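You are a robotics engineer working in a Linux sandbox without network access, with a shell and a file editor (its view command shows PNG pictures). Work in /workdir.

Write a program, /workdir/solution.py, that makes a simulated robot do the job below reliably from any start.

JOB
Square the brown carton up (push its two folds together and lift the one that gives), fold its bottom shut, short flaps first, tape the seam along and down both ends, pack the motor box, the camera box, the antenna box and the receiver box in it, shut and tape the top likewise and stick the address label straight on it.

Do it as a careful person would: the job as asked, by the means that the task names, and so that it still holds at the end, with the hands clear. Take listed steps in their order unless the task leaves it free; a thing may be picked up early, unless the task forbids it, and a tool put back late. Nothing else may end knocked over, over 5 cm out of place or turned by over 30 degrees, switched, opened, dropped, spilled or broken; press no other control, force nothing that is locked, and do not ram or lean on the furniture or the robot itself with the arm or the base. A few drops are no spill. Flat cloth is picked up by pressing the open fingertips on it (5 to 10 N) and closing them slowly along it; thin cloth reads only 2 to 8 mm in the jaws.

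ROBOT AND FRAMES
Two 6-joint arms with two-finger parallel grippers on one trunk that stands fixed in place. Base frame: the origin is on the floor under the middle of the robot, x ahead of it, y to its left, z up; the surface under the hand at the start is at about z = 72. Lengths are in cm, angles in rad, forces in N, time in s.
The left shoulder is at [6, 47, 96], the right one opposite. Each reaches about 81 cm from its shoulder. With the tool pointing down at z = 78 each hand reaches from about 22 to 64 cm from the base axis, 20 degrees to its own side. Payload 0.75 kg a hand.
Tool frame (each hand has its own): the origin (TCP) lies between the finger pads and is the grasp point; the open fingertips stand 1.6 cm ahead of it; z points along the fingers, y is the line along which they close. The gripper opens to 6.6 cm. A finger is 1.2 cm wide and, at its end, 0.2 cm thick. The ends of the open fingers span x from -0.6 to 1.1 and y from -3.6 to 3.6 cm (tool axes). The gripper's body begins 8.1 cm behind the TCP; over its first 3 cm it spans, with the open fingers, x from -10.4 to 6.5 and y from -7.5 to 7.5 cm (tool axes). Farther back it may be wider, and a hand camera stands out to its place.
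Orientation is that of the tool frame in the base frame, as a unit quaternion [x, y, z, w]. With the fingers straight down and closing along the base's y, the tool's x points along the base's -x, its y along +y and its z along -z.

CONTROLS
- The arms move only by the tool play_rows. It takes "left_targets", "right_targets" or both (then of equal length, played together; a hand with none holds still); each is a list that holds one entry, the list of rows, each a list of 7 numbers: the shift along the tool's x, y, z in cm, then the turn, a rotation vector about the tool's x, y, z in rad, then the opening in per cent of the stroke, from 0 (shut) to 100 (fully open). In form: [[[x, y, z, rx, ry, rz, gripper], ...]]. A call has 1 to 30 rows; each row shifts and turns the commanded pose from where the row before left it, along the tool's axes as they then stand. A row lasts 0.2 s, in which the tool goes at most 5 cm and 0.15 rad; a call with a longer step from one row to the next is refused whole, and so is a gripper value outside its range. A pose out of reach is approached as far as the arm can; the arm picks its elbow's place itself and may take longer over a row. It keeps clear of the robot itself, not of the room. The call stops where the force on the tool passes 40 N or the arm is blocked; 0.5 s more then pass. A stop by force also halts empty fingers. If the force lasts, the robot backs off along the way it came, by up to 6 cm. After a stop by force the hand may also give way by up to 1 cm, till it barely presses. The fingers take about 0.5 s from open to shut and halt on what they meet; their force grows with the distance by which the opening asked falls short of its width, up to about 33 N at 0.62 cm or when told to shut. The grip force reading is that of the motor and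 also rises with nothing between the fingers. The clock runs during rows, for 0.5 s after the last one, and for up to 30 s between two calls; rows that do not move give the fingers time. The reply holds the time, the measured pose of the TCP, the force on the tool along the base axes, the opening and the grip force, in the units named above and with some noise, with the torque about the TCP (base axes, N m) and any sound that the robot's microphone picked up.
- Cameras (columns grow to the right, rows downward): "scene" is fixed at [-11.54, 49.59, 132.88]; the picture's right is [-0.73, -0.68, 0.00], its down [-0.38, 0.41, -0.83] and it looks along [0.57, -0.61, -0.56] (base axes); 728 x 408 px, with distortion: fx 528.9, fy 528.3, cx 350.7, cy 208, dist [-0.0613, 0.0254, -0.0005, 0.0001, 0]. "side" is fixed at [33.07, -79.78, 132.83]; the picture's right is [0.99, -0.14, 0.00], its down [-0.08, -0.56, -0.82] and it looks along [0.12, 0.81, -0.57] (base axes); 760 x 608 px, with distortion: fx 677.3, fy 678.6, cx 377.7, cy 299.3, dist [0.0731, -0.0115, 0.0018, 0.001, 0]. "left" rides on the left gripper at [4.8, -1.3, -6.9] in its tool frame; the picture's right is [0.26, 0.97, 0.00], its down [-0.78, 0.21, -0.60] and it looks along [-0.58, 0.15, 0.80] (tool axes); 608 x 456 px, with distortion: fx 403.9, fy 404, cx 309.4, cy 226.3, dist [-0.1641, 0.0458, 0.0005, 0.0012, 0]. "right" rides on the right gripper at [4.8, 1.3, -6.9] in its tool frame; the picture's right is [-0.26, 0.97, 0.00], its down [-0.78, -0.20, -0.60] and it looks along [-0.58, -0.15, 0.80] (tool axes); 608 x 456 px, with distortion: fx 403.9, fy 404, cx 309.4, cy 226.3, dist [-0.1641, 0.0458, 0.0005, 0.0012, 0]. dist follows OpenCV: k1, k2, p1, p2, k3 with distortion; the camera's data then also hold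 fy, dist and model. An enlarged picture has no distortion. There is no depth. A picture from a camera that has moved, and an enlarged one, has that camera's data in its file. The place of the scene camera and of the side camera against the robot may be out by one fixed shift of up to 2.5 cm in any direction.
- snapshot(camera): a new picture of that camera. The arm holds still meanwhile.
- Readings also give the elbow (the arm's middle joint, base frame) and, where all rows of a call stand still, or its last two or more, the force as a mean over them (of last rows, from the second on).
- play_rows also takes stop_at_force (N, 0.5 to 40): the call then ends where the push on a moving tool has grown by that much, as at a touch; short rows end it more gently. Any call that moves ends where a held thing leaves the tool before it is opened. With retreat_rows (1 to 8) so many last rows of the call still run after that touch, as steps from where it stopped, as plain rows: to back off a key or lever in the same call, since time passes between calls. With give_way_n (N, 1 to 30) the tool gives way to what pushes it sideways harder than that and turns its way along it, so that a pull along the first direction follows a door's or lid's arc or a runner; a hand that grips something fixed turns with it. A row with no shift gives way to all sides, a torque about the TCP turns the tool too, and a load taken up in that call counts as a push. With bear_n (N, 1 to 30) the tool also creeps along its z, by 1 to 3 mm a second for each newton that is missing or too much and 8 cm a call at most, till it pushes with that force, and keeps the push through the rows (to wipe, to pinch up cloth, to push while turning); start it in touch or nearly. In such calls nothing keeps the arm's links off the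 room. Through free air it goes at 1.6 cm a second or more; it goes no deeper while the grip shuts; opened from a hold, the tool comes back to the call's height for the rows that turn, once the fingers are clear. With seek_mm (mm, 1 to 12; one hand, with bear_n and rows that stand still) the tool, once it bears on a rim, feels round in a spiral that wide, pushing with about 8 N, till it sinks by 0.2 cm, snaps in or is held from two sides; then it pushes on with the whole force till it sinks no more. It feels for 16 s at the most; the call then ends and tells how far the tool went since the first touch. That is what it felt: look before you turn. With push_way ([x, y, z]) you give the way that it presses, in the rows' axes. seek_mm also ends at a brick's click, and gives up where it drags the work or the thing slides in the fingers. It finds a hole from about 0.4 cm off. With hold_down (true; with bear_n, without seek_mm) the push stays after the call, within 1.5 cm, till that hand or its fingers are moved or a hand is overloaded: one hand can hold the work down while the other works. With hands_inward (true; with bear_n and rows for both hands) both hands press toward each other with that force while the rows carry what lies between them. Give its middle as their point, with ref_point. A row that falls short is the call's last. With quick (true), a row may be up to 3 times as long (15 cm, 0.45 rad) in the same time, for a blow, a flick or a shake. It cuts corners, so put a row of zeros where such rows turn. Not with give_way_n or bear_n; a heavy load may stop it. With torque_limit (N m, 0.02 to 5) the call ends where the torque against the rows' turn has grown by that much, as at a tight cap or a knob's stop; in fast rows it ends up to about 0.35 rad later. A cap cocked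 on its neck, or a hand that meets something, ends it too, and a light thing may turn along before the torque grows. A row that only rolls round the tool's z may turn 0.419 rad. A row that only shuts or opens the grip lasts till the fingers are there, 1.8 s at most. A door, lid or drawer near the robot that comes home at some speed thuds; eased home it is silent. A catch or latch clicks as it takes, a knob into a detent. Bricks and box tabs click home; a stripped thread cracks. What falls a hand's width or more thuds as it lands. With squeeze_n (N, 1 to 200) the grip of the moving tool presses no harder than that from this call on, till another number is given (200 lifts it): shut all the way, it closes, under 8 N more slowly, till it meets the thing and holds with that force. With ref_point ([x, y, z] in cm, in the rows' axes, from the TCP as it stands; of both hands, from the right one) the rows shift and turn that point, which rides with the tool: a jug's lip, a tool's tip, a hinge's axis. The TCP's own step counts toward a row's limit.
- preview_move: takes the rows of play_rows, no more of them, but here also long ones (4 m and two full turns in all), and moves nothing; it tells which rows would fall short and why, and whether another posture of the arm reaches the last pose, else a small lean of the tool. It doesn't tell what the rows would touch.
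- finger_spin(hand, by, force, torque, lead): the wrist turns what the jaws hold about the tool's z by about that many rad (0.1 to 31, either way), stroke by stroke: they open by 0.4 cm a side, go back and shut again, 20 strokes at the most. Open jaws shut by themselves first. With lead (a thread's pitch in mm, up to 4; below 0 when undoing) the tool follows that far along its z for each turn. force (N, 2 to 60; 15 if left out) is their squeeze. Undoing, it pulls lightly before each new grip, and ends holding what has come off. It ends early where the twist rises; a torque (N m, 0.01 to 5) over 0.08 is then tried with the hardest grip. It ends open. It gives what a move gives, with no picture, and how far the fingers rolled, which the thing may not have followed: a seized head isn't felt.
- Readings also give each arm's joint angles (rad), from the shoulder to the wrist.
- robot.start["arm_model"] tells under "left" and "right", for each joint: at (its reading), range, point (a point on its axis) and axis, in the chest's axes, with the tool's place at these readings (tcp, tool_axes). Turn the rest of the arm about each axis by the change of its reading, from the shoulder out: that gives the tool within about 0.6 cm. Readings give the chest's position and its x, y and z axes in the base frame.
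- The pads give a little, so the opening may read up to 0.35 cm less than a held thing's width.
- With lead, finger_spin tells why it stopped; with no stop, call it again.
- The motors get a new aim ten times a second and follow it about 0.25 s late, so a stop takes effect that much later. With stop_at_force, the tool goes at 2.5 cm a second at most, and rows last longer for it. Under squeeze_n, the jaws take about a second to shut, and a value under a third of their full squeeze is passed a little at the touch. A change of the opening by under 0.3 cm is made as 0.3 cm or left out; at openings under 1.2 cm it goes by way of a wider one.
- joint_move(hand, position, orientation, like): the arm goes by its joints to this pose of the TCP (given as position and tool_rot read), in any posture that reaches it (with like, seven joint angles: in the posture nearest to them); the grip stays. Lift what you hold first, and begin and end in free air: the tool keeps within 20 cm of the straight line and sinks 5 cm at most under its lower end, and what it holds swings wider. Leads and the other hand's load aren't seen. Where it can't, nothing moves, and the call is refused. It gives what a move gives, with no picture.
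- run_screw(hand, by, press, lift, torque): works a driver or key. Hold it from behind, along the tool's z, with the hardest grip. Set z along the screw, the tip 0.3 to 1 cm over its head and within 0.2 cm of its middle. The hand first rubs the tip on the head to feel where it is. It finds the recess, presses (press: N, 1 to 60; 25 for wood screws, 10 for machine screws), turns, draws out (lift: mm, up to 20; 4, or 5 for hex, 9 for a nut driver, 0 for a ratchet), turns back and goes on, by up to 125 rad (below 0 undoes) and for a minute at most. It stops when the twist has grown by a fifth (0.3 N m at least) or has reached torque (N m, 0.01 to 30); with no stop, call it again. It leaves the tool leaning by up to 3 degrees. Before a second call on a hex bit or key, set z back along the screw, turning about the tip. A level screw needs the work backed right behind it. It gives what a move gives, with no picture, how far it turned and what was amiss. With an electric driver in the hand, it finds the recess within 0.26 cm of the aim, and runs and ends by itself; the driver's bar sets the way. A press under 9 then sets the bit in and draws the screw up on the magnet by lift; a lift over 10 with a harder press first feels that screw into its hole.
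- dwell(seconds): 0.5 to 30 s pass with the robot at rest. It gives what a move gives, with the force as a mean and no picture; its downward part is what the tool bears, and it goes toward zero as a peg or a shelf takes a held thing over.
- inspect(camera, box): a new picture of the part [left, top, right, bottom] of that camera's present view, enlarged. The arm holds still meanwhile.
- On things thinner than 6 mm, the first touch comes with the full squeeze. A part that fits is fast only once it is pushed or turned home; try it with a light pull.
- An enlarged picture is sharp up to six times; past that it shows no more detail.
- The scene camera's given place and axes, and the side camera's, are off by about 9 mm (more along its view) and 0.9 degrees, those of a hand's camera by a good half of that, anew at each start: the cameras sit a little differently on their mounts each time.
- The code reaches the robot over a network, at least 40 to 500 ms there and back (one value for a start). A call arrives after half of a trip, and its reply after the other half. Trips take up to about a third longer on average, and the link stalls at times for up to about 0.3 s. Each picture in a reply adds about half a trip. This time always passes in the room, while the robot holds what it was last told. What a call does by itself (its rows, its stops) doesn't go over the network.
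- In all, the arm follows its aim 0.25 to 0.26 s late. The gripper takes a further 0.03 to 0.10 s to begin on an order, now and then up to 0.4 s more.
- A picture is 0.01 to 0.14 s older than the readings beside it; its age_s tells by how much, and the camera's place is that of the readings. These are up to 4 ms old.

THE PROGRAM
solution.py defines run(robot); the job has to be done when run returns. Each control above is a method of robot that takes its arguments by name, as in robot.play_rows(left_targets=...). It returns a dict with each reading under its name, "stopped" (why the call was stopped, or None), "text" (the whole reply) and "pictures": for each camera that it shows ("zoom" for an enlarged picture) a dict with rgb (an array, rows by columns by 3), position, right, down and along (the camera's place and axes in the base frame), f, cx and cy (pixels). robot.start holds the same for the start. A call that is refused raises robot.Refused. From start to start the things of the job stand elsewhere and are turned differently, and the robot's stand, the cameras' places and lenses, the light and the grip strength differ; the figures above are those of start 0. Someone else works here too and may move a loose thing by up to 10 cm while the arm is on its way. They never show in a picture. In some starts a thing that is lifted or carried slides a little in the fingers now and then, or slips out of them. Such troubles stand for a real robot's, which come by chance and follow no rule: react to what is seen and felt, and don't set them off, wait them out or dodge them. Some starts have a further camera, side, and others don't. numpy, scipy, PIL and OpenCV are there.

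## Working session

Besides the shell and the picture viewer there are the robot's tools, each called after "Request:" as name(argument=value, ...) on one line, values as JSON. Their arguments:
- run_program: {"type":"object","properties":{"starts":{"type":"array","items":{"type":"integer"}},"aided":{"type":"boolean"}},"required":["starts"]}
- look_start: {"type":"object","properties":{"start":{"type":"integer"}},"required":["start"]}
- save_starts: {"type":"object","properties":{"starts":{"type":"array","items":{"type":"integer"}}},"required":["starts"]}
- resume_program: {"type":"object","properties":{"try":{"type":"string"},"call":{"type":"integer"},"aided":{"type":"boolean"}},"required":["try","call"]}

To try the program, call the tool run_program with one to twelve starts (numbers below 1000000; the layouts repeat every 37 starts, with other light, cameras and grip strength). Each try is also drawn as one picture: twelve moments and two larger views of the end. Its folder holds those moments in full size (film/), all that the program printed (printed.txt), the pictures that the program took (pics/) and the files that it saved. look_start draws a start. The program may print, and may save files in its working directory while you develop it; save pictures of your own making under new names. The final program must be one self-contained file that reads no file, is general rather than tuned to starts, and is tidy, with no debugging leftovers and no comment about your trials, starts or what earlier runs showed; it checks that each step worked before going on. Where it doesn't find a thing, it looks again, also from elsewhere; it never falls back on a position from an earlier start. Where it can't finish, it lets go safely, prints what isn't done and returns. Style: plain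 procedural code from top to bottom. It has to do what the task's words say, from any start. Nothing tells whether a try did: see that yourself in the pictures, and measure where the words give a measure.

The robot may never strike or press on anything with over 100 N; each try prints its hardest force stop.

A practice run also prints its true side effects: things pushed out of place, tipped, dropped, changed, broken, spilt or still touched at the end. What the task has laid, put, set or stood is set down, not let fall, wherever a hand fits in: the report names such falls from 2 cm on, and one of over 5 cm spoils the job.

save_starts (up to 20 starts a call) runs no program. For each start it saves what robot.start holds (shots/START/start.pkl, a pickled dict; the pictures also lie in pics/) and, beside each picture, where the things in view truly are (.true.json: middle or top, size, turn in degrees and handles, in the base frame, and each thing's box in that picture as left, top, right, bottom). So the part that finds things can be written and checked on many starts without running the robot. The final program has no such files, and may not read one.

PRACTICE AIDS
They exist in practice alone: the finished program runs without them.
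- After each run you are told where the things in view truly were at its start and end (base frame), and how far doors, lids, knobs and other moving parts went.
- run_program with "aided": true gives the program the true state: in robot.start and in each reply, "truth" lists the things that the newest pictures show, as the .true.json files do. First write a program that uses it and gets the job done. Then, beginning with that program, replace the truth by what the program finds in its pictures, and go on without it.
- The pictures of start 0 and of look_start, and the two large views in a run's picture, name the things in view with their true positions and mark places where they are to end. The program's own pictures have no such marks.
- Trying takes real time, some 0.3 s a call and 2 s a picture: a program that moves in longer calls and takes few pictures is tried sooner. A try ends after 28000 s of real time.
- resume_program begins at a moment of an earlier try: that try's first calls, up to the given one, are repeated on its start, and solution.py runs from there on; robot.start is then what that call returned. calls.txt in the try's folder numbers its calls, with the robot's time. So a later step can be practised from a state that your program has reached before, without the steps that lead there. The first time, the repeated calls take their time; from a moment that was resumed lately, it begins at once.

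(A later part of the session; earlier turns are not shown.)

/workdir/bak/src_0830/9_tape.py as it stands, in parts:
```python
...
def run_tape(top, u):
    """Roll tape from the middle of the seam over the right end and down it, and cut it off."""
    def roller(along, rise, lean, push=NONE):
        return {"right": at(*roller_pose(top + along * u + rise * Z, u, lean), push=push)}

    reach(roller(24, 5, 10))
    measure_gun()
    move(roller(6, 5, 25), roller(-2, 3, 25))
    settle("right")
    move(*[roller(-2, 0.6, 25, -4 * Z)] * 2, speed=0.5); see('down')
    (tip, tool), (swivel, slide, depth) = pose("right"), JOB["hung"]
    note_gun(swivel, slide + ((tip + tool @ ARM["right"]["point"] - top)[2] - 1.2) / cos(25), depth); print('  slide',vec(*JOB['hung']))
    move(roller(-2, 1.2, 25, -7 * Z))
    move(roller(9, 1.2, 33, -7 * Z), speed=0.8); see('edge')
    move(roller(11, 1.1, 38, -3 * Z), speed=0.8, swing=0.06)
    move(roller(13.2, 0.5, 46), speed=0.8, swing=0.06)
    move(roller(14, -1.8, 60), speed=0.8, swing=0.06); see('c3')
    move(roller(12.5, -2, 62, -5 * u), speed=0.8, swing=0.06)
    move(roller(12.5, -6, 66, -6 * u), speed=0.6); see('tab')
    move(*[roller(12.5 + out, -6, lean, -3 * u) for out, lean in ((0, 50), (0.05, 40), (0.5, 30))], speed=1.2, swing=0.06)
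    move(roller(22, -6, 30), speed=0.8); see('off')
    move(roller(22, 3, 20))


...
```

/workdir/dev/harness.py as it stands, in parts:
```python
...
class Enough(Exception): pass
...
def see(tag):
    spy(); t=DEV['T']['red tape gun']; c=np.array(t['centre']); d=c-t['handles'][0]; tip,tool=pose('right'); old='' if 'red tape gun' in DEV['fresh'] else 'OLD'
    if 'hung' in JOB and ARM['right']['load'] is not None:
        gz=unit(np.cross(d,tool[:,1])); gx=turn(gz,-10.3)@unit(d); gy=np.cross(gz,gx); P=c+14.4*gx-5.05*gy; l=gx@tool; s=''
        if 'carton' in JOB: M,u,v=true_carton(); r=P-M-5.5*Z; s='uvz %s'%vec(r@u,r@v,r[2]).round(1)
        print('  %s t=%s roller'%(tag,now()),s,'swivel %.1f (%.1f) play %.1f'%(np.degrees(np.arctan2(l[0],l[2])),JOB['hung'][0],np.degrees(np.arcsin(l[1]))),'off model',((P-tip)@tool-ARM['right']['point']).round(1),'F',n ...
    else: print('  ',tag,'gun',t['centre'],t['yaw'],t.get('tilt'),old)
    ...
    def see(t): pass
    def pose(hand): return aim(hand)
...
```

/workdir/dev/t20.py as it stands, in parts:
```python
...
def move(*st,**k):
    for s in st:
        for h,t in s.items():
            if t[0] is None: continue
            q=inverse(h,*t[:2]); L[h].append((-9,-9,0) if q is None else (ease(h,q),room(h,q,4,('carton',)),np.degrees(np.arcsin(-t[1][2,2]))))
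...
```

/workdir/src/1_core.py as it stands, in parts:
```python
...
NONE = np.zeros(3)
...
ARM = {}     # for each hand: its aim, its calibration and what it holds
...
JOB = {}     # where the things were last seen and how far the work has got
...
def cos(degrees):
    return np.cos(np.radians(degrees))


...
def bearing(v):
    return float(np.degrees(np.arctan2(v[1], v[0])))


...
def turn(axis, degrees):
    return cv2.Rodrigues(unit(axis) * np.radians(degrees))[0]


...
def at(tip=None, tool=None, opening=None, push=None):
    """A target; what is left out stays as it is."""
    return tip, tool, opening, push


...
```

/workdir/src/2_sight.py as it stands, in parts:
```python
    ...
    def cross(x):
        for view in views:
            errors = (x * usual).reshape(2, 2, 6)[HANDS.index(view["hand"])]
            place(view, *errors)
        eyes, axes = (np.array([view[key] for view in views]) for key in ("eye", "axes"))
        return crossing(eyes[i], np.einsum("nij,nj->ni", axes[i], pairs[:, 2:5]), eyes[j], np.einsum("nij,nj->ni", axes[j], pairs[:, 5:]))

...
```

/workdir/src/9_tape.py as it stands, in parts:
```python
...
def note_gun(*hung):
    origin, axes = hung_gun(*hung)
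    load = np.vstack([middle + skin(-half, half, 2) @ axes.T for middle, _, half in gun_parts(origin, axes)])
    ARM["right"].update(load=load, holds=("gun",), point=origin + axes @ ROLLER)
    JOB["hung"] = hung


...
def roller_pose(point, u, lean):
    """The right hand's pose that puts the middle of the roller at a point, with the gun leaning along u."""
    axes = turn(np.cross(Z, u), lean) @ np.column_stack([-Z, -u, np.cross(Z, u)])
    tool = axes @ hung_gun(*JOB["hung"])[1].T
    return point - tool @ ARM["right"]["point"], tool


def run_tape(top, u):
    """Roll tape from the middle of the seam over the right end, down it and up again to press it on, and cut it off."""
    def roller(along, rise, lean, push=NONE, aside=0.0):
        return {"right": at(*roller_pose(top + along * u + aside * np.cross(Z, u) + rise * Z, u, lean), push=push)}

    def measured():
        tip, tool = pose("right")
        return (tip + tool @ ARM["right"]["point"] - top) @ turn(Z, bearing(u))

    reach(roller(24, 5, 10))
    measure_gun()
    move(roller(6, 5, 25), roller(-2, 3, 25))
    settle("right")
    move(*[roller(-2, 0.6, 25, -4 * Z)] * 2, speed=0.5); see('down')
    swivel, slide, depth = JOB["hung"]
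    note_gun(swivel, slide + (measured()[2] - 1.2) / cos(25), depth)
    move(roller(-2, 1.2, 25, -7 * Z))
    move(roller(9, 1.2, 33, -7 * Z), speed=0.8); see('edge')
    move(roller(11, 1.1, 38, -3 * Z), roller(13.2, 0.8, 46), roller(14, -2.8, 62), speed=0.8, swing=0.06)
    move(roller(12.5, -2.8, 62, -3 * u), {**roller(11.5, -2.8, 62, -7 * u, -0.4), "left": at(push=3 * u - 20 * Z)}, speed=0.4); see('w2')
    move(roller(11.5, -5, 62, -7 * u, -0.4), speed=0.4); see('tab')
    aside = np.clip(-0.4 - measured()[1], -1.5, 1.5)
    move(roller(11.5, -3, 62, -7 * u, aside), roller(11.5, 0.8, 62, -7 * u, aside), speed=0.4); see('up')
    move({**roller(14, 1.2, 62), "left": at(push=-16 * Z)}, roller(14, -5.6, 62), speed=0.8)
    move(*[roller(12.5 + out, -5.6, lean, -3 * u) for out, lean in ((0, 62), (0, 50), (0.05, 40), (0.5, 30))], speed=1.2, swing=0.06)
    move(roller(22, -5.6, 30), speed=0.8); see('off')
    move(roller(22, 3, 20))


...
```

Request:
resume_program(try="110_start6", call=202, aided=true)

```text
start 6: the program ran to its end; ended at 666 s after 145 calls; force stops 0; side effects: ct motor is still touched; ct camera is still touched; ct antenna is still touched; ct receiver is still touched; picture: runs/116_start6/film.png
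truly, at the start (base frame, cm): brown carton middle [40.4, -7.2, 72.2], turned -54.0 degrees; motor box middle [33.6, 22.9, 74.0], turned -8.0 degrees; brown carton inside top [36.8, -9.8, 79.8], turned -54.0 degrees; camera box middle [36.2, 12.9, 73.8], turned 126.0 degrees; antenna box middle [47.3, 23.4, 73.4], turned -162.0 degrees; receiver box middle [51.4, 13.0, 73.2], turned -38.0 degrees; address label middle [61.7, 19.1, 79.5], turned -112.0 degrees; brown carton left bottom flap middle [31.5, -9.3, 72.8], turned to 0.0 degrees (shut 90.0, open 0.0); brown carton front bottom flap middle [33.2, -12.4, 72.2], turned to 0.0 degrees (shut 90.0, open 0.0); brown carton left wall middle [38.4, -4.3, 72.8], turned to 2.0 degrees (shut 90.0, open 0.0); brown carton back bottom flap middle [42.0, -24.5, 73.1], turned to 0.0 degrees (shut 90.0, open 0.0); brown carton back wall middle [49.2, -19.3, 73.1], turned to 178.0 degrees (shut 90.0, open 0.0); brown carton left top flap middle [45.2, 0.6, 72.8], turned to 0.0 degrees (shut 90.0, open 0.0); brown carton front top flap middle [47.6, -2.0, 72.2], turned to 0.0 degrees (shut 90.0, open 0.0); brown carton right bottom flap middle [44.4, -27.1, 72.4], turned to -0.0 degrees (shut 90.0, open 0.0); brown carton right wall middle [51.3, -22.2, 72.4], turned to 2.0 degrees (shut 90.0, open 0.0)
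truly, at the end (base frame, cm): brown carton middle [47.9, -10.9, 84.6], turned 85.0 degrees; motor box middle [13.4, 4.8, 85.3], turned -90.0 degrees; brown carton inside top [40.2, -10.2, 89.1], turned 85.0 degrees; camera box middle [13.2, -4.8, 85.1], turned -180.0 degrees; antenna box middle [3.7, 4.9, 84.7], turned 180.0 degrees; receiver box middle [3.6, -4.7, 84.5], turned 179.0 degrees; address label middle [61.7, 19.1, 79.5], turned -112.0 degrees; brown carton left bottom flap middle [39.7, -17.5, 88.8], turned to 97.4 degrees (shut 90.0, open 0.0); brown carton left wall middle [39.3, -21.3, 84.6], turned to 89.2 degrees (shut 90.0, open 0.0); brown carton front bottom flap middle [44.1, -10.6, 89.7], turned to 90.7 degrees (shut 90.0, open 0.0); brown carton back bottom flap middle [36.4, -9.7, 89.7], turned to 90.9 degrees (shut 90.0, open 0.0); brown carton left top flap middle [39.3, -21.3, 76.2], turned to 0.0 degrees (shut 90.0, open 0.0); brown carton back wall middle [32.6, -9.4, 84.6], turned to 90.8 degrees (shut 90.0, open 0.0); red tape gun middle [49.3, -42.9, 74.9], turned 6.0 degrees; brown carton right bottom flap middle [40.8, -2.7, 88.6], turned to 100.4 degrees (shut 90.0, open 0.0); brown carton front top flap middle [47.8, -10.9, 75.8], turned to 1.6 degrees (shut 90.0, open 0.0)
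truly, parts that move: brown carton left bottom flap turns from 90 (shut) to 0 (open) degrees: 0 at the start, 0 to 101.7 on the way, 97.4 at the end; brown carton front bottom flap turns from 90 (shut) to 0 (open) degrees: 0 at the start, 0 to 90.8 on the way, 90.7 at the end; brown carton left wall turns from 90 (shut) to 0 (open) degrees: 2 at the start, 2 to 89.2 on the way, 89.2 at the end; brown carton back bottom flap turns from 90 (shut) to 0 (open) degrees: 0 at the start, 0 to 90.9 on the way, 90.9 at the end; brown carton back wall turns from 90 (shut) to 0 (open) degrees: 178 at the start, 90.8 to 178 on the way, 90.8 at the end; brown carton left top flap turns from 90 (shut) to 0 (open) degrees: 0 at the start, 0 to 0 on the way, 0 at the end; brown carton front top flap turns from 90 (shut) to 0 (open) degrees: 0 at the start, -0.5 to 4.2 on the way, 1.6 at the end; brown carton right bottom flap turns from 90 (shut) to 0 (open) degrees: -0 at the start, -0 to 100.4 on the way, 100.4 at the end
END tape_half2 t 666.0 calls 347 real 283
```

```bash
cd /workdir && dev/tp 116; grep -e TROUBLE -e ' tw ' -e 'carton ' runs/116_start6/log.txt | cut -c1-170
```

```text
116_start6 d(-1.1,-0.1,0.7 p0) rrr e(8.5,-0.2,0.7 p4) r r w(12.5,-0.1,-4.7 p-6) t(12.5,0.3,-6.7 p-6) r u(12.6,-0.3,-1.3 p-7) s 0.6 0.6 0.6 0.3 0.3
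116_start6 d(-1.2,-0.9,0.7 p-0) r rrr e(8.6,-1.1,0.7 p2) r sr w(12.1,-0.7,-4.3 p-6) t(12.1,-0.2,-6.3 p-6) rr u(12.2,-1.5,-0.9 p-7) s 0.7 0.6 0.6 0.3 0.2
     385.2 carton  x 38.3 y -10.7 yaw -90.9 N50 R95 F50 L95 err [ 0.2 -0.1  0.1] yaw 0.1 q=0.93 cpu 1.0
   carton [30.7, -10.5, 84.6] -91.0 90 Bb=90.5 Fb=90.8 Lb=101.7 Rb=96
     480.9 carton  x 38.5 y -10.9 yaw -271.1 N90 R95 F90 L95 err [ 0.1 -0.3  0.1] yaw -0.1 q=0.91 cpu 0.9
   tw eased plan 192.6 true-plan -7.6 hands-aim -1.5 span 1.8 mid err [ 0.4 -0.5  0. ] mid [ 39.9 -10.5  87.7] true [ 39.2 -26.2  84.6]
     514.3 carton  x 37.8 y -10.7 yaw -175.3 N90 R95 F90 L95 err [0.1 0.1 0.1] yaw -0.3 q=0.93 cpu 1.0
   tw eased plan 192.6 true-plan 0.4 hands-aim 0.0 span -0.3 mid err [ 0.2  0.4 -0.1] mid [39.7 -9.6 87.6] true [ 42.7 -24.8  84.6]
     546.5 carton  x 39.7 y -9.6 yaw -166.9 N90 R95 F66 L95 err [0.4 0.2 0.1] yaw 0.1 q=0.92 cpu 0.7
   tw eased plan 90.0 true-plan -4.0 hands-aim -0.1 span 0.4 mid err [ 0.2  0.3 -0.1] mid [39.2 -9.7 87.5] true [ 55.2 -11.1  84.6]
     572.2 carton  x 40.0 y -9.8 yaw -94.5 N90 R95 F90 L95 err [0.1 0.3 0.1] yaw -0.5 q=0.94 cpu 0.8
   carton [47.9, -10.9, 84.6] 85.0 90 Bb=90.9 Fb=90.7 Lb=97.4 Rb=100.4
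```

```bash
cd /workdir && python3 - <<'E'
p='src/9_tape.py'; s=open(p).read()
s=s.replace('''    def roller(along, rise, lean, push=NONE, aside=0.0):
        return {"right": at(*roller_pose(top + along * u + aside * np.cross(Z, u) + rise * Z, u, lean), push=push)}

    def measured():
        tip, tool = pose("right")
        return (tip + tool @ ARM["right"]["point"] - top) @ turn(Z, bearing(u))
''','''    def roller(along, rise, lean, push=NONE):
        return {"right": at(*roller_pose(top + along * u + rise * Z, u, lean), push=push)}
''')
s=s.replace('''    swivel, slide, depth = JOB["hung"]
    note_gun(swivel, slide + (measured()[2] - 1.2) / cos(25), depth)
''','''    (tip, tool), (swivel, slide, depth) = pose("right"), JOB["hung"]
    note_gun(swivel, slide + ((tip + tool @ ARM["right"]["point"] - top)[2] - 1.2) / cos(25), depth)
''')
s=s.replace(", -7 * u, -0.4)",", -7 * u)").replace('''    aside = np.clip(-0.4 - measured()[1], -1.5, 1.5)
    move(roller(11.5, -3, 62, -7 * u, aside), roller(11.5, 0.8, 62, -7 * u, aside), speed=0.4); see('up')''','''    move(roller(11.5, 0.8, 62, -7 * u), speed=0.4); see('up')''')
open(p,'w').write(s)
E
cp -r src bak/src_1000; dev/r 110_start6/ck_tape_half1.pkl turn_over1; python3 dev/mock.py 6 110_start6/ck_tape_half1.pkl | tail -1; dev/r -
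```

```text
10:02:04
MOCK OK 84 calls 606.5 s
10:02:09
```

Request:
run_program(starts=[3,7,9,1,2,5], aided=true)

```text
start 3: the program ran to its end; ended at 679 s after 362 calls; force stops 0; side effects: ct motor is still touched; ct camera is still touched; ct antenna is still touched; ct receiver is still touched; picture: runs/117_start3/film.png
truly, at the start (base frame, cm): brown carton middle [35.5, -13.5, 72.2], turned -95.0 degrees; motor box middle [30.8, 10.7, 74.0], turned 15.0 degrees; brown carton inside top [31.1, -13.1, 79.8], turned -95.0 degrees; camera box middle [51.9, 1.7, 73.8], turned -99.0 degrees; antenna box middle [41.3, 14.1, 73.4], turned 163.0 degrees; receiver box middle [42.1, 3.7, 73.2], turned 32.0 degrees; address label middle [53.4, 19.4, 79.5], turned -91.0 degrees; label feeder middle [57.2, 19.3, 75.7], turned -91.0 degrees; brown carton left wall middle [35.8, -10.0, 72.8], turned to 2.0 degrees (shut 90.0, open 0.0); brown carton left bottom flap middle [27.4, -9.2, 72.8], turned to 0.0 degrees (shut 90.0, open 0.0); brown carton front bottom flap middle [26.7, -12.7, 72.2], turned to 0.0 degrees (shut 90.0, open 0.0); brown carton back wall middle [34.2, -28.4, 73.1], turned to 178.0 degrees (shut 90.0, open 0.0); brown carton back bottom flap middle [25.4, -27.6, 73.1], turned to 0.0 degrees (shut 90.0, open 0.0); brown carton left top flap middle [44.3, -10.7, 72.8], turned to 0.0 degrees (shut 90.0, open 0.0); brown carton front top flap middle [44.4, -14.2, 72.2], turned to 0.0 degrees (shut 90.0, open 0.0); brown carton back top flap middle [43.1, -29.2, 73.1], turned to 0.0 degrees (shut 90.0, open 0.0)
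truly, at the end (base frame, cm): brown carton middle [44.7, -9.5, 84.6], turned 90.0 degrees; motor box middle [13.7, 4.6, 85.3], turned 0.0 degrees; brown carton inside top [37.1, -9.5, 89.1], turned 90.0 degrees; camera box middle [14.0, -4.6, 85.1], turned 1.0 degrees; antenna box middle [3.7, 4.6, 84.7], turned -179.0 degrees; receiver box middle [3.7, -5.0, 84.5], turned 1.0 degrees; address label middle [53.4, 19.4, 79.5], turned -91.0 degrees; brown carton right bottom flap middle [37.0, -2.1, 89.0], turned to 94.8 degrees (shut 90.0, open 0.0); brown carton right wall middle [37.0, 1.7, 84.6], turned to 89.4 degrees (shut 90.0, open 0.0); brown carton back bottom flap middle [33.2, -9.4, 89.7], turned to 90.6 degrees (shut 90.0, open 0.0); brown carton front bottom flap middle [40.9, -9.5, 89.7], turned to 90.4 degrees (shut 90.0, open 0.0); brown carton back wall middle [29.4, -9.4, 84.6], turned to 90.6 degrees (shut 90.0, open 0.0); brown carton left bottom flap middle [37.1, -16.8, 89.1], turned to 93.7 degrees (shut 90.0, open 0.0); brown carton right top flap middle [37.0, 1.7, 76.2], turned to -0.0 degrees (shut 90.0, open 0.0); brown carton front top flap middle [44.7, -9.5, 75.8], turned to 0.9 degrees (shut 90.0, open 0.0); brown carton back top flap middle [29.4, -9.4, 75.8], turned to 0.9 degrees (shut 90.0, open 0.0)
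truly, parts that move: brown carton left wall turns from 90 (shut) to 0 (open) degrees: 2 at the start, 2 to 135 on the way, 89.3 at the end; brown carton left bottom flap turns from 90 (shut) to 0 (open) degrees: 0 at the start, 0 to 172 on the way, 93.7 at the end; brown carton front bottom flap turns from 90 (shut) to 0 (open) degrees: 0 at the start, 0 to 90.5 on the way, 90.4 at the end; brown carton back wall turns from 90 (shut) to 0 (open) degrees: 178 at the start, 45 to 178 on the way, 90.6 at the end; brown carton back bottom flap turns from 90 (shut) to 0 (open) degrees: 0 at the start, 0 to 90.6 on the way, 90.6 at the end; brown carton left top flap turns from 90 (shut) to 0 (open) degrees: 0 at the start, 0 to 0 on the way, 0 at the end; brown carton front top flap turns from 90 (shut) to 0 (open) degrees: 0 at the start, 0 to 5.6 on the way, 0.9 at the end; brown carton back top flap turns from 90 (shut) to 0 (open) degrees: 0 at the start, -3.1 to 2.8 on the way, 0.9 at the end
END tape_half2 t 679.4 calls 362 real 694 
 tape_half2@302 run_tape>move>play: stopped in row 20 (right hand): the held thing left the tool 
 tape_half2@321 take_gun>locate_gun>locate: the tape gun is not to be seen 
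 tape_half2@340 take_gun>locate_gun>locate: the tape gun is not to be seen 
 tape_half2@358 take_gun>locate_gun>locate: the tape gun is not to be seen

start 7: the program ran to its end; ended at 943 s after 416 calls; force stops 0; side effects: ct motor is still touched; ct camera is still touched; ct antenna is still touched; ct receiver is still touched; picture: runs/117_start7/film.png
truly, at the start (base frame, cm): brown carton middle [40.9, -16.5, 72.2], turned -96.0 degrees; motor box middle [34.8, 14.1, 74.0], turned -10.0 degrees; brown carton inside top [36.4, -16.0, 79.8], turned -96.0 degrees; camera box middle [32.8, 5.3, 73.8], turned -105.0 degrees; antenna box middle [41.9, 11.6, 73.4], turned -84.0 degrees; receiver box middle [43.7, 1.3, 73.2], turned 127.0 degrees; address label middle [53.3, 11.5, 79.5], turned -90.0 degrees; brown carton back wall middle [39.2, -31.4, 73.1], turned to 178.0 degrees (shut 90.0, open 0.0); brown carton left wall middle [41.3, -13.0, 72.8], turned to 2.0 degrees (shut 90.0, open 0.0); brown carton back top flap middle [48.1, -32.3, 73.1], turned to 0.0 degrees (shut 90.0, open 0.0); brown carton back bottom flap middle [30.4, -30.4, 73.1], turned to 0.0 degrees (shut 90.0, open 0.0); brown carton front top flap middle [49.7, -17.4, 72.2], turned to 0.0 degrees (shut 90.0, open 0.0); brown carton front bottom flap middle [32.0, -15.5, 72.2], turned to 0.0 degrees (shut 90.0, open 0.0); brown carton right wall middle [38.8, -34.9, 72.4], turned to 2.0 degrees (shut 90.0, open 0.0); brown carton left top flap middle [49.7, -13.9, 72.8], turned to 0.0 degrees (shut 90.0, open 0.0); brown carton left bottom flap middle [32.8, -12.0, 72.8], turned to 0.0 degrees (shut 90.0, open 0.0)
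truly, at the end (base frame, cm): brown carton middle [29.7, 5.5, 72.2], turned -90.0 degrees; motor box middle [13.1, 5.0, 85.3], turned -1.0 degrees; brown carton inside top [25.2, 5.5, 79.8], turned -90.0 degrees; camera box middle [13.3, -4.7, 85.1], turned 179.0 degrees; antenna box middle [3.5, 5.0, 84.7], turned -1.0 degrees; receiver box middle [3.4, -4.5, 84.5], turned -1.0 degrees; address label middle [53.3, 11.5, 79.5], turned -90.0 degrees; brown carton back wall middle [29.7, 0.1, 86.5], turned to 111.1 degrees (shut 90.0, open 0.0); brown carton back bottom flap middle [20.8, 0.1, 86.4], turned to 1.5 degrees (shut 90.0, open 0.0); brown carton back top flap middle [38.5, 0.1, 86.4], turned to 1.5 degrees (shut 90.0, open 0.0); brown carton right top flap middle [38.2, -8.3, 79.3], turned to 1.2 degrees (shut 90.0, open 0.0); brown carton right bottom flap middle [21.2, -8.4, 79.3], turned to -0.3 degrees (shut 90.0, open 0.0); brown carton right wall middle [29.7, -8.4, 79.3], turned to 68.9 degrees (shut 90.0, open 0.0); brown carton left bottom flap middle [21.2, 13.9, 79.4], turned to 1.4 degrees (shut 90.0, open 0.0); brown carton left wall middle [29.7, 14.0, 79.4], turned to 68.9 degrees (shut 90.0, open 0.0); brown carton left top flap middle [38.2, 14.0, 79.4], turned to 0.0 degrees (shut 90.0, open 0.0)
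truly, parts that move: brown carton back wall turns from 90 (shut) to 0 (open) degrees: 178 at the start, 45 to 178 on the way, 111.1 at the end; brown carton left wall turns from 90 (shut) to 0 (open) degrees: 2 at the start, 2 to 135 on the way, 68.9 at the end; brown carton back top flap turns from 90 (shut) to 0 (open) degrees: 0 at the start, 0 to 10.2 on the way, 1.5 at the end; brown carton back bottom flap turns from 90 (shut) to 0 (open) degrees: 0 at the start, 0 to 2.2 on the way, 1.5 at the end; brown carton front top flap turns from 90 (shut) to 0 (open) degrees: 0 at the start, 0 to 2.2 on the way, 1.3 at the end; brown carton front bottom flap turns from 90 (shut) to 0 (open) degrees: 0 at the start, 0 to 5 on the way, 1 at the end; brown carton right wall turns from 90 (shut) to 0 (open) degrees: 2 at the start, 2 to 135 on the way, 68.9 at the end; brown carton left top flap turns from 90 (shut) to 0 (open) degrees: 0 at the start, 0 to 0 on the way, 0 at the end
END fold_flaps1 t 942.3 calls 416 real 873 
 fold_flaps1@228 centre_carton: the carton does not turn into place 
 fold_flaps1@305 centre_carton>locate_carton>locate: the carton is not to be seen 
 fold_flaps1@317 centre_carton>locate_carton>locate: the carton is not to be seen 
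 fold_flaps1@412 centre_carton: the carton does not turn into place

start 9: the program ran to its end; ended at 1266 s after 674 calls; force stops 0; side effects: none; picture: runs/117_start9/film.png
truly, at the start (base frame, cm): brown carton middle [34.1, -11.4, 72.2], turned -73.0 degrees; motor box middle [30.7, 24.1, 74.0], turned 43.0 degrees; brown carton inside top [29.8, -12.7, 79.8], turned -73.0 degrees; camera box middle [50.5, 6.1, 73.8], turned -89.0 degrees; antenna box middle [29.5, 13.4, 73.4], turned -95.0 degrees; receiver box middle [37.3, 12.8, 73.2], turned -108.0 degrees; address label middle [56.6, 19.2, 79.5], turned -91.0 degrees; brown carton front top flap middle [42.6, -8.9, 72.2], turned to 0.0 degrees (shut 90.0, open 0.0); brown carton left wall middle [33.1, -8.0, 72.8], turned to 2.0 degrees (shut 90.0, open 0.0); brown carton left top flap middle [41.3, -5.6, 72.8], turned to 0.0 degrees (shut 90.0, open 0.0); brown carton back wall middle [38.4, -25.8, 73.1], turned to 178.0 degrees (shut 90.0, open 0.0); brown carton back top flap middle [46.9, -23.2, 73.1], turned to 0.0 degrees (shut 90.0, open 0.0); brown carton front bottom flap middle [25.6, -13.9, 72.2], turned to 0.0 degrees (shut 90.0, open 0.0); brown carton right wall middle [39.4, -29.1, 72.4], turned to 2.0 degrees (shut 90.0, open 0.0); brown carton left bottom flap middle [25.0, -10.4, 72.8], turned to 0.0 degrees (shut 90.0, open 0.0); brown carton right top flap middle [47.5, -26.7, 72.4], turned to -0.0 degrees (shut 90.0, open 0.0)
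truly, at the end (base frame, cm): brown carton middle [47.5, -11.0, 77.2], turned -95.0 degrees; motor box middle [43.7, -9.3, 74.5], turned 176.0 degrees; brown carton inside top [39.9, -10.3, 72.8], turned -95.0 degrees; camera box middle [35.8, -9.2, 74.3], turned 87.0 degrees; antenna box middle [43.2, -16.6, 74.1], turned -94.0 degrees; receiver box middle [36.9, -15.4, 73.9], turned -92.0 degrees; address label middle [36.2, -10.0, 82.5], turned 175.0 degrees; brown carton right top flap middle [39.1, -17.7, 81.9], turned to 90.3 degrees (shut 90.0, open 0.0); brown carton right wall middle [38.8, -21.5, 77.2], turned to 89.3 degrees (shut 90.0, open 0.0); brown carton back top flap middle [36.0, -10.1, 82.3], turned to 90.4 degrees (shut 90.0, open 0.0); brown carton front top flap middle [43.7, -10.6, 82.3], turned to 90.3 degrees (shut 90.0, open 0.0); red tape gun middle [56.9, -48.3, 74.9], turned -18.0 degrees; brown carton back wall middle [32.2, -9.7, 77.2], turned to 90.7 degrees (shut 90.0, open 0.0)
truly, parts that move: brown carton front top flap turns from 90 (shut) to 0 (open) degrees: 0 at the start, -66 to 90.7 on the way, 90.3 at the end; brown carton left wall turns from 90 (shut) to 0 (open) degrees: 2 at the start, 2 to 135 on the way, 89.3 at the end; brown carton left top flap turns from 90 (shut) to 0 (open) degrees: 0 at the start, 0 to 172 on the way, 95 at the end; brown carton back wall turns from 90 (shut) to 0 (open) degrees: 178 at the start, 45 to 178 on the way, 90.7 at the end; brown carton back top flap turns from 90 (shut) to 0 (open) degrees: 0 at the start, -64 to 90.6 on the way, 90.4 at the end; brown carton front bottom flap turns from 90 (shut) to 0 (open) degrees: 0 at the start, 0 to 90.6 on the way, 90 at the end; brown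 carton right wall turns from 90 (shut) to 0 (open) degrees: 2 at the start, 2 to 135 on the way, 89.3 at the end; brown carton left bottom flap turns from 90 (shut) to 0 (open) degrees: 0 at the start, 0 to 172 on the way, 89.7 at the end
END travel1 t 1265.6 calls 674 real 1183

start 1: the program ran to its end; ended at 1566 s after 804 calls; force stops 0; side effects: none; picture: runs/117_start1/film.png
truly, at the start (base frame, cm): brown carton middle [46.5, -6.5, 72.2], turned -90.0 degrees; motor box middle [34.1, 19.4, 74.0], turned 47.0 degrees; brown carton inside top [42.0, -6.5, 79.8], turned -90.0 degrees; camera box middle [34.8, 11.1, 73.8], turned 24.0 degrees; antenna box middle [46.1, 22.4, 73.4], turned 35.0 degrees; receiver box middle [49.9, 8.8, 73.2], turned -102.0 degrees; address label middle [56.8, 22.0, 79.5], turned -90.0 degrees; brown carton front bottom flap middle [37.6, -6.5, 72.2], turned to 0.0 degrees (shut 90.0, open 0.0); brown carton left bottom flap middle [38.0, -3.0, 72.8], turned to 0.0 degrees (shut 90.0, open 0.0); brown carton back bottom flap middle [37.6, -21.5, 73.1], turned to 0.0 degrees (shut 90.0, open 0.0); brown carton left wall middle [46.5, -3.0, 72.8], turned to 2.0 degrees (shut 90.0, open 0.0); brown carton right bottom flap middle [38.0, -25.0, 72.4], turned to -0.0 degrees (shut 90.0, open 0.0); brown carton back wall middle [46.5, -21.5, 73.1], turned to 178.0 degrees (shut 90.0, open 0.0); brown carton right wall middle [46.5, -25.0, 72.4], turned to 2.0 degrees (shut 90.0, open 0.0); brown carton left top flap middle [55.0, -3.0, 72.8], turned to 0.0 degrees (shut 90.0, open 0.0); brown carton front top flap middle [55.4, -6.5, 72.2], turned to 0.0 degrees (shut 90.0, open 0.0)
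truly, at the end (base frame, cm): brown carton middle [47.4, -10.0, 77.2], turned -91.0 degrees; motor box middle [44.0, -8.4, 74.5], turned 174.0 degrees; brown carton inside top [39.7, -9.8, 72.8], turned -91.0 degrees; camera box middle [36.5, -8.0, 74.4], turned -93.0 degrees; antenna box middle [43.0, -16.2, 74.1], turned -95.0 degrees; receiver box middle [36.8, -14.9, 73.9], turned -90.0 degrees; address label middle [36.2, -9.4, 82.5], turned 177.0 degrees; brown carton right top flap middle [39.6, -17.2, 81.7], turned to 92.6 degrees (shut 90.0, open 0.0); brown carton left top flap middle [39.8, -2.4, 81.6], turned to 95.4 degrees (shut 90.0, open 0.0); brown carton right wall middle [39.4, -21.0, 77.2], turned to 90.3 degrees (shut 90.0, open 0.0)
truly, parts that move: brown carton front bottom flap turns from 90 (shut) to 0 (open) degrees: 0 at the start, -1.5 to 90.6 on the way, 90 at the end; brown carton left bottom flap turns from 90 (shut) to 0 (open) degrees: 0 at the start, 0 to 172 on the way, 89.7 at the end; brown carton back bottom flap turns from 90 (shut) to 0 (open) degrees: 0 at the start, -1.5 to 90.7 on the way, 90 at the end; brown carton left wall turns from 90 (shut) to 0 (open) degrees: 2 at the start, 2 to 135 on the way, 90.3 at the end; brown carton right bottom flap turns from 90 (shut) to 0 (open) degrees: -0 at the start, -0 to 172 on the way, 89.7 at the end; brown carton back wall turns from 90 (shut) to 0 (open) degrees: 178 at the start, 45 to 178 on the way, 89.7 at the end; brown carton right wall turns from 90 (shut) to 0 (open) degrees: 2 at the start, 2 to 135 on the way, 90.3 at the end; brown carton left top flap turns from 90 (shut) to 0 (open) degrees: 0 at the start, 0 to 172 on the way, 95.4 at the end
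END stick_label1 t 1565.9 calls 804 real 9828 
 park_box4@69 take_box: the camera box is no longer where it was 
 tape_half1@220 run_tape>measure_gun: the tape gun does not hang as it should 
 tape_half3@539 run_tape>measure_gun: the tape gun does not hang as it should 
 tape_half3@571 run_tape>measure_gun: the tape gun does not hang as it should 
 stick_label1@763 press_label>reach>travel: the controller broke the call off; the robot may have moved 
 stick_label1@774 press_label>reach>travel: the controller broke the call off; the robot may have moved

start 2: the program ran to its end; ended at 1156 s after 511 calls; force stops 0; side effects: ct motor is still touched; ct camera is still touched; ct antenna is still touched; ct receiver is still touched; picture: runs/117_start2/film.png
truly, at the start (base frame, cm): brown carton middle [41.5, -11.5, 72.2], turned -90.0 degrees; motor box middle [30.5, 19.5, 74.0], turned -86.0 degrees; brown carton inside top [37.0, -11.5, 79.8], turned -90.0 degrees; camera box middle [28.0, 12.7, 73.8], turned 6.0 degrees; antenna box middle [42.2, 23.3, 73.4], turned 20.0 degrees; receiver box middle [47.1, 4.9, 73.2], turned 104.0 degrees; address label middle [51.8, 17.0, 79.5], turned -90.0 degrees; brown carton left wall middle [41.5, -8.0, 72.8], turned to 2.0 degrees (shut 90.0, open 0.0); brown carton left bottom flap middle [33.0, -8.0, 72.8], turned to 0.0 degrees (shut 90.0, open 0.0); brown carton front bottom flap middle [32.6, -11.5, 72.2], turned to 0.0 degrees (shut 90.0, open 0.0); brown carton left top flap middle [50.0, -8.0, 72.8], turned to 0.0 degrees (shut 90.0, open 0.0); brown carton front top flap middle [50.4, -11.5, 72.2], turned to 0.0 degrees (shut 90.0, open 0.0); label feeder middle [55.6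, 17.0, 75.7], turned -90.0 degrees; brown carton back wall middle [41.5, -26.5, 73.1], turned to 178.0 degrees (shut 90.0, open 0.0); brown carton back bottom flap middle [32.6, -26.5, 73.1], turned to 0.0 degrees (shut 90.0, open 0.0); brown carton back top flap middle [50.4, -26.5, 73.1], turned to 0.0 degrees (shut 90.0, open 0.0)
truly, at the end (base frame, cm): brown carton middle [37.0, -10.6, 72.2], turned -119.0 degrees; motor box middle [13.2, 4.9, 85.3], turned -88.0 degrees; brown carton inside top [33.2, -8.4, 79.8], turned -119.0 degrees; camera box middle [12.3, -4.6, 85.1], turned 2.0 degrees; antenna box middle [3.5, 4.8, 84.7], turned -179.0 degrees; receiver box middle [3.9, -4.8, 84.5], turned 2.0 degrees; address label middle [51.8, 17.0, 79.5], turned -90.0 degrees; brown carton back wall middle [33.9, -16.2, 86.1], turned to 115.6 degrees (shut 90.0, open 0.0); brown carton back top flap middle [41.6, -20.6, 86.0], turned to 1.3 degrees (shut 90.0, open 0.0); brown carton right wall middle [30.0, -23.2, 79.1], turned to 64.4 degrees (shut 90.0, open 0.0); brown carton back bottom flap middle [26.1, -11.9, 86.1], turned to -1.0 degrees (shut 90.0, open 0.0); brown carton right top flap middle [37.4, -27.3, 79.1], turned to 0.9 degrees (shut 90.0, open 0.0); brown carton right bottom flap middle [22.6, -19.0, 79.0], turned to 0.0 degrees (shut 90.0, open 0.0); brown carton left wall middle [40.9, -3.7, 79.2], turned to 64.4 degrees (shut 90.0, open 0.0); brown carton left bottom flap middle [33.5, 0.5, 79.2], turned to -0.8 degrees (shut 90.0, open 0.0); label feeder middle [55.6, 17.0, 75.7], turned -90.0 degrees
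truly, parts that move: brown carton left wall turns from 90 (shut) to 0 (open) degrees: 2 at the start, 2 to 135 on the way, 64.4 at the end; brown carton left bottom flap turns from 90 (shut) to 0 (open) degrees: 0 at the start, -1.5 to 0.8 on the way, -0.8 at the end; brown carton front bottom flap turns from 90 (shut) to 0 (open) degrees: 0 at the start, 0 to 2.6 on the way, 0.9 at the end; brown carton left top flap turns from 90 (shut) to 0 (open) degrees: 0 at the start, -0.9 to 0 on the way, -0.8 at the end; brown carton front top flap turns from 90 (shut) to 0 (open) degrees: 0 at the start, 0 to 8.5 on the way, 1.1 at the end; brown carton back wall turns from 90 (shut) to 0 (open) degrees: 178 at the start, 45 to 178 on the way, 115.6 at the end; brown carton back bottom flap turns from 90 (shut) to 0 (open) degrees: 0 at the start, -1 to 0 on the way, -1 at the end; brown carton back top flap turns from 90 (shut) to 0 (open) degrees: 0 at the start, 0 to 5.1 on the way, 1.3 at the end
END fold_flaps1 t 1156.1 calls 511 real 1069 
 fold_flaps1@262 : the flaps do not stay folded 
 fold_flaps1@286 centre_carton>locate_carton>locate: the carton is not to be seen 
 fold_flaps1@394 centre_carton: the carton does not turn into place 
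 fold_flaps1@507 centre_carton: the carton does not turn into place

start 5: the simulator could not run this start; take another
```

```bash
cd /workdir; ls; ls runs | tail -20; wc -l src/*.py
```

```text
bak
dev
pics
runs
shots
solution.py
src
start0
v
108_start0
109_start0
110_start3
110_start4
110_start6
110_start7
110_start8
110_start9
111_start6
112_start7
113_start9
114_start4
115_start6
116_start6
117_start1
117_start2
117_start3
117_start5
117_start7
117_start9
  513 src/1_core.py
  257 src/2_sight.py
  167 src/3_things.py
   74 src/4_find.py
  140 src/5_boxes.py
  205 src/6_square.py
  130 src/7_turn.py
   98 src/8_flaps.py
  155 src/9_tape.py
   46 src/9a_pack.py
  146 src/9b_label.py
   87 src/9c_job.py
 2018 total
```

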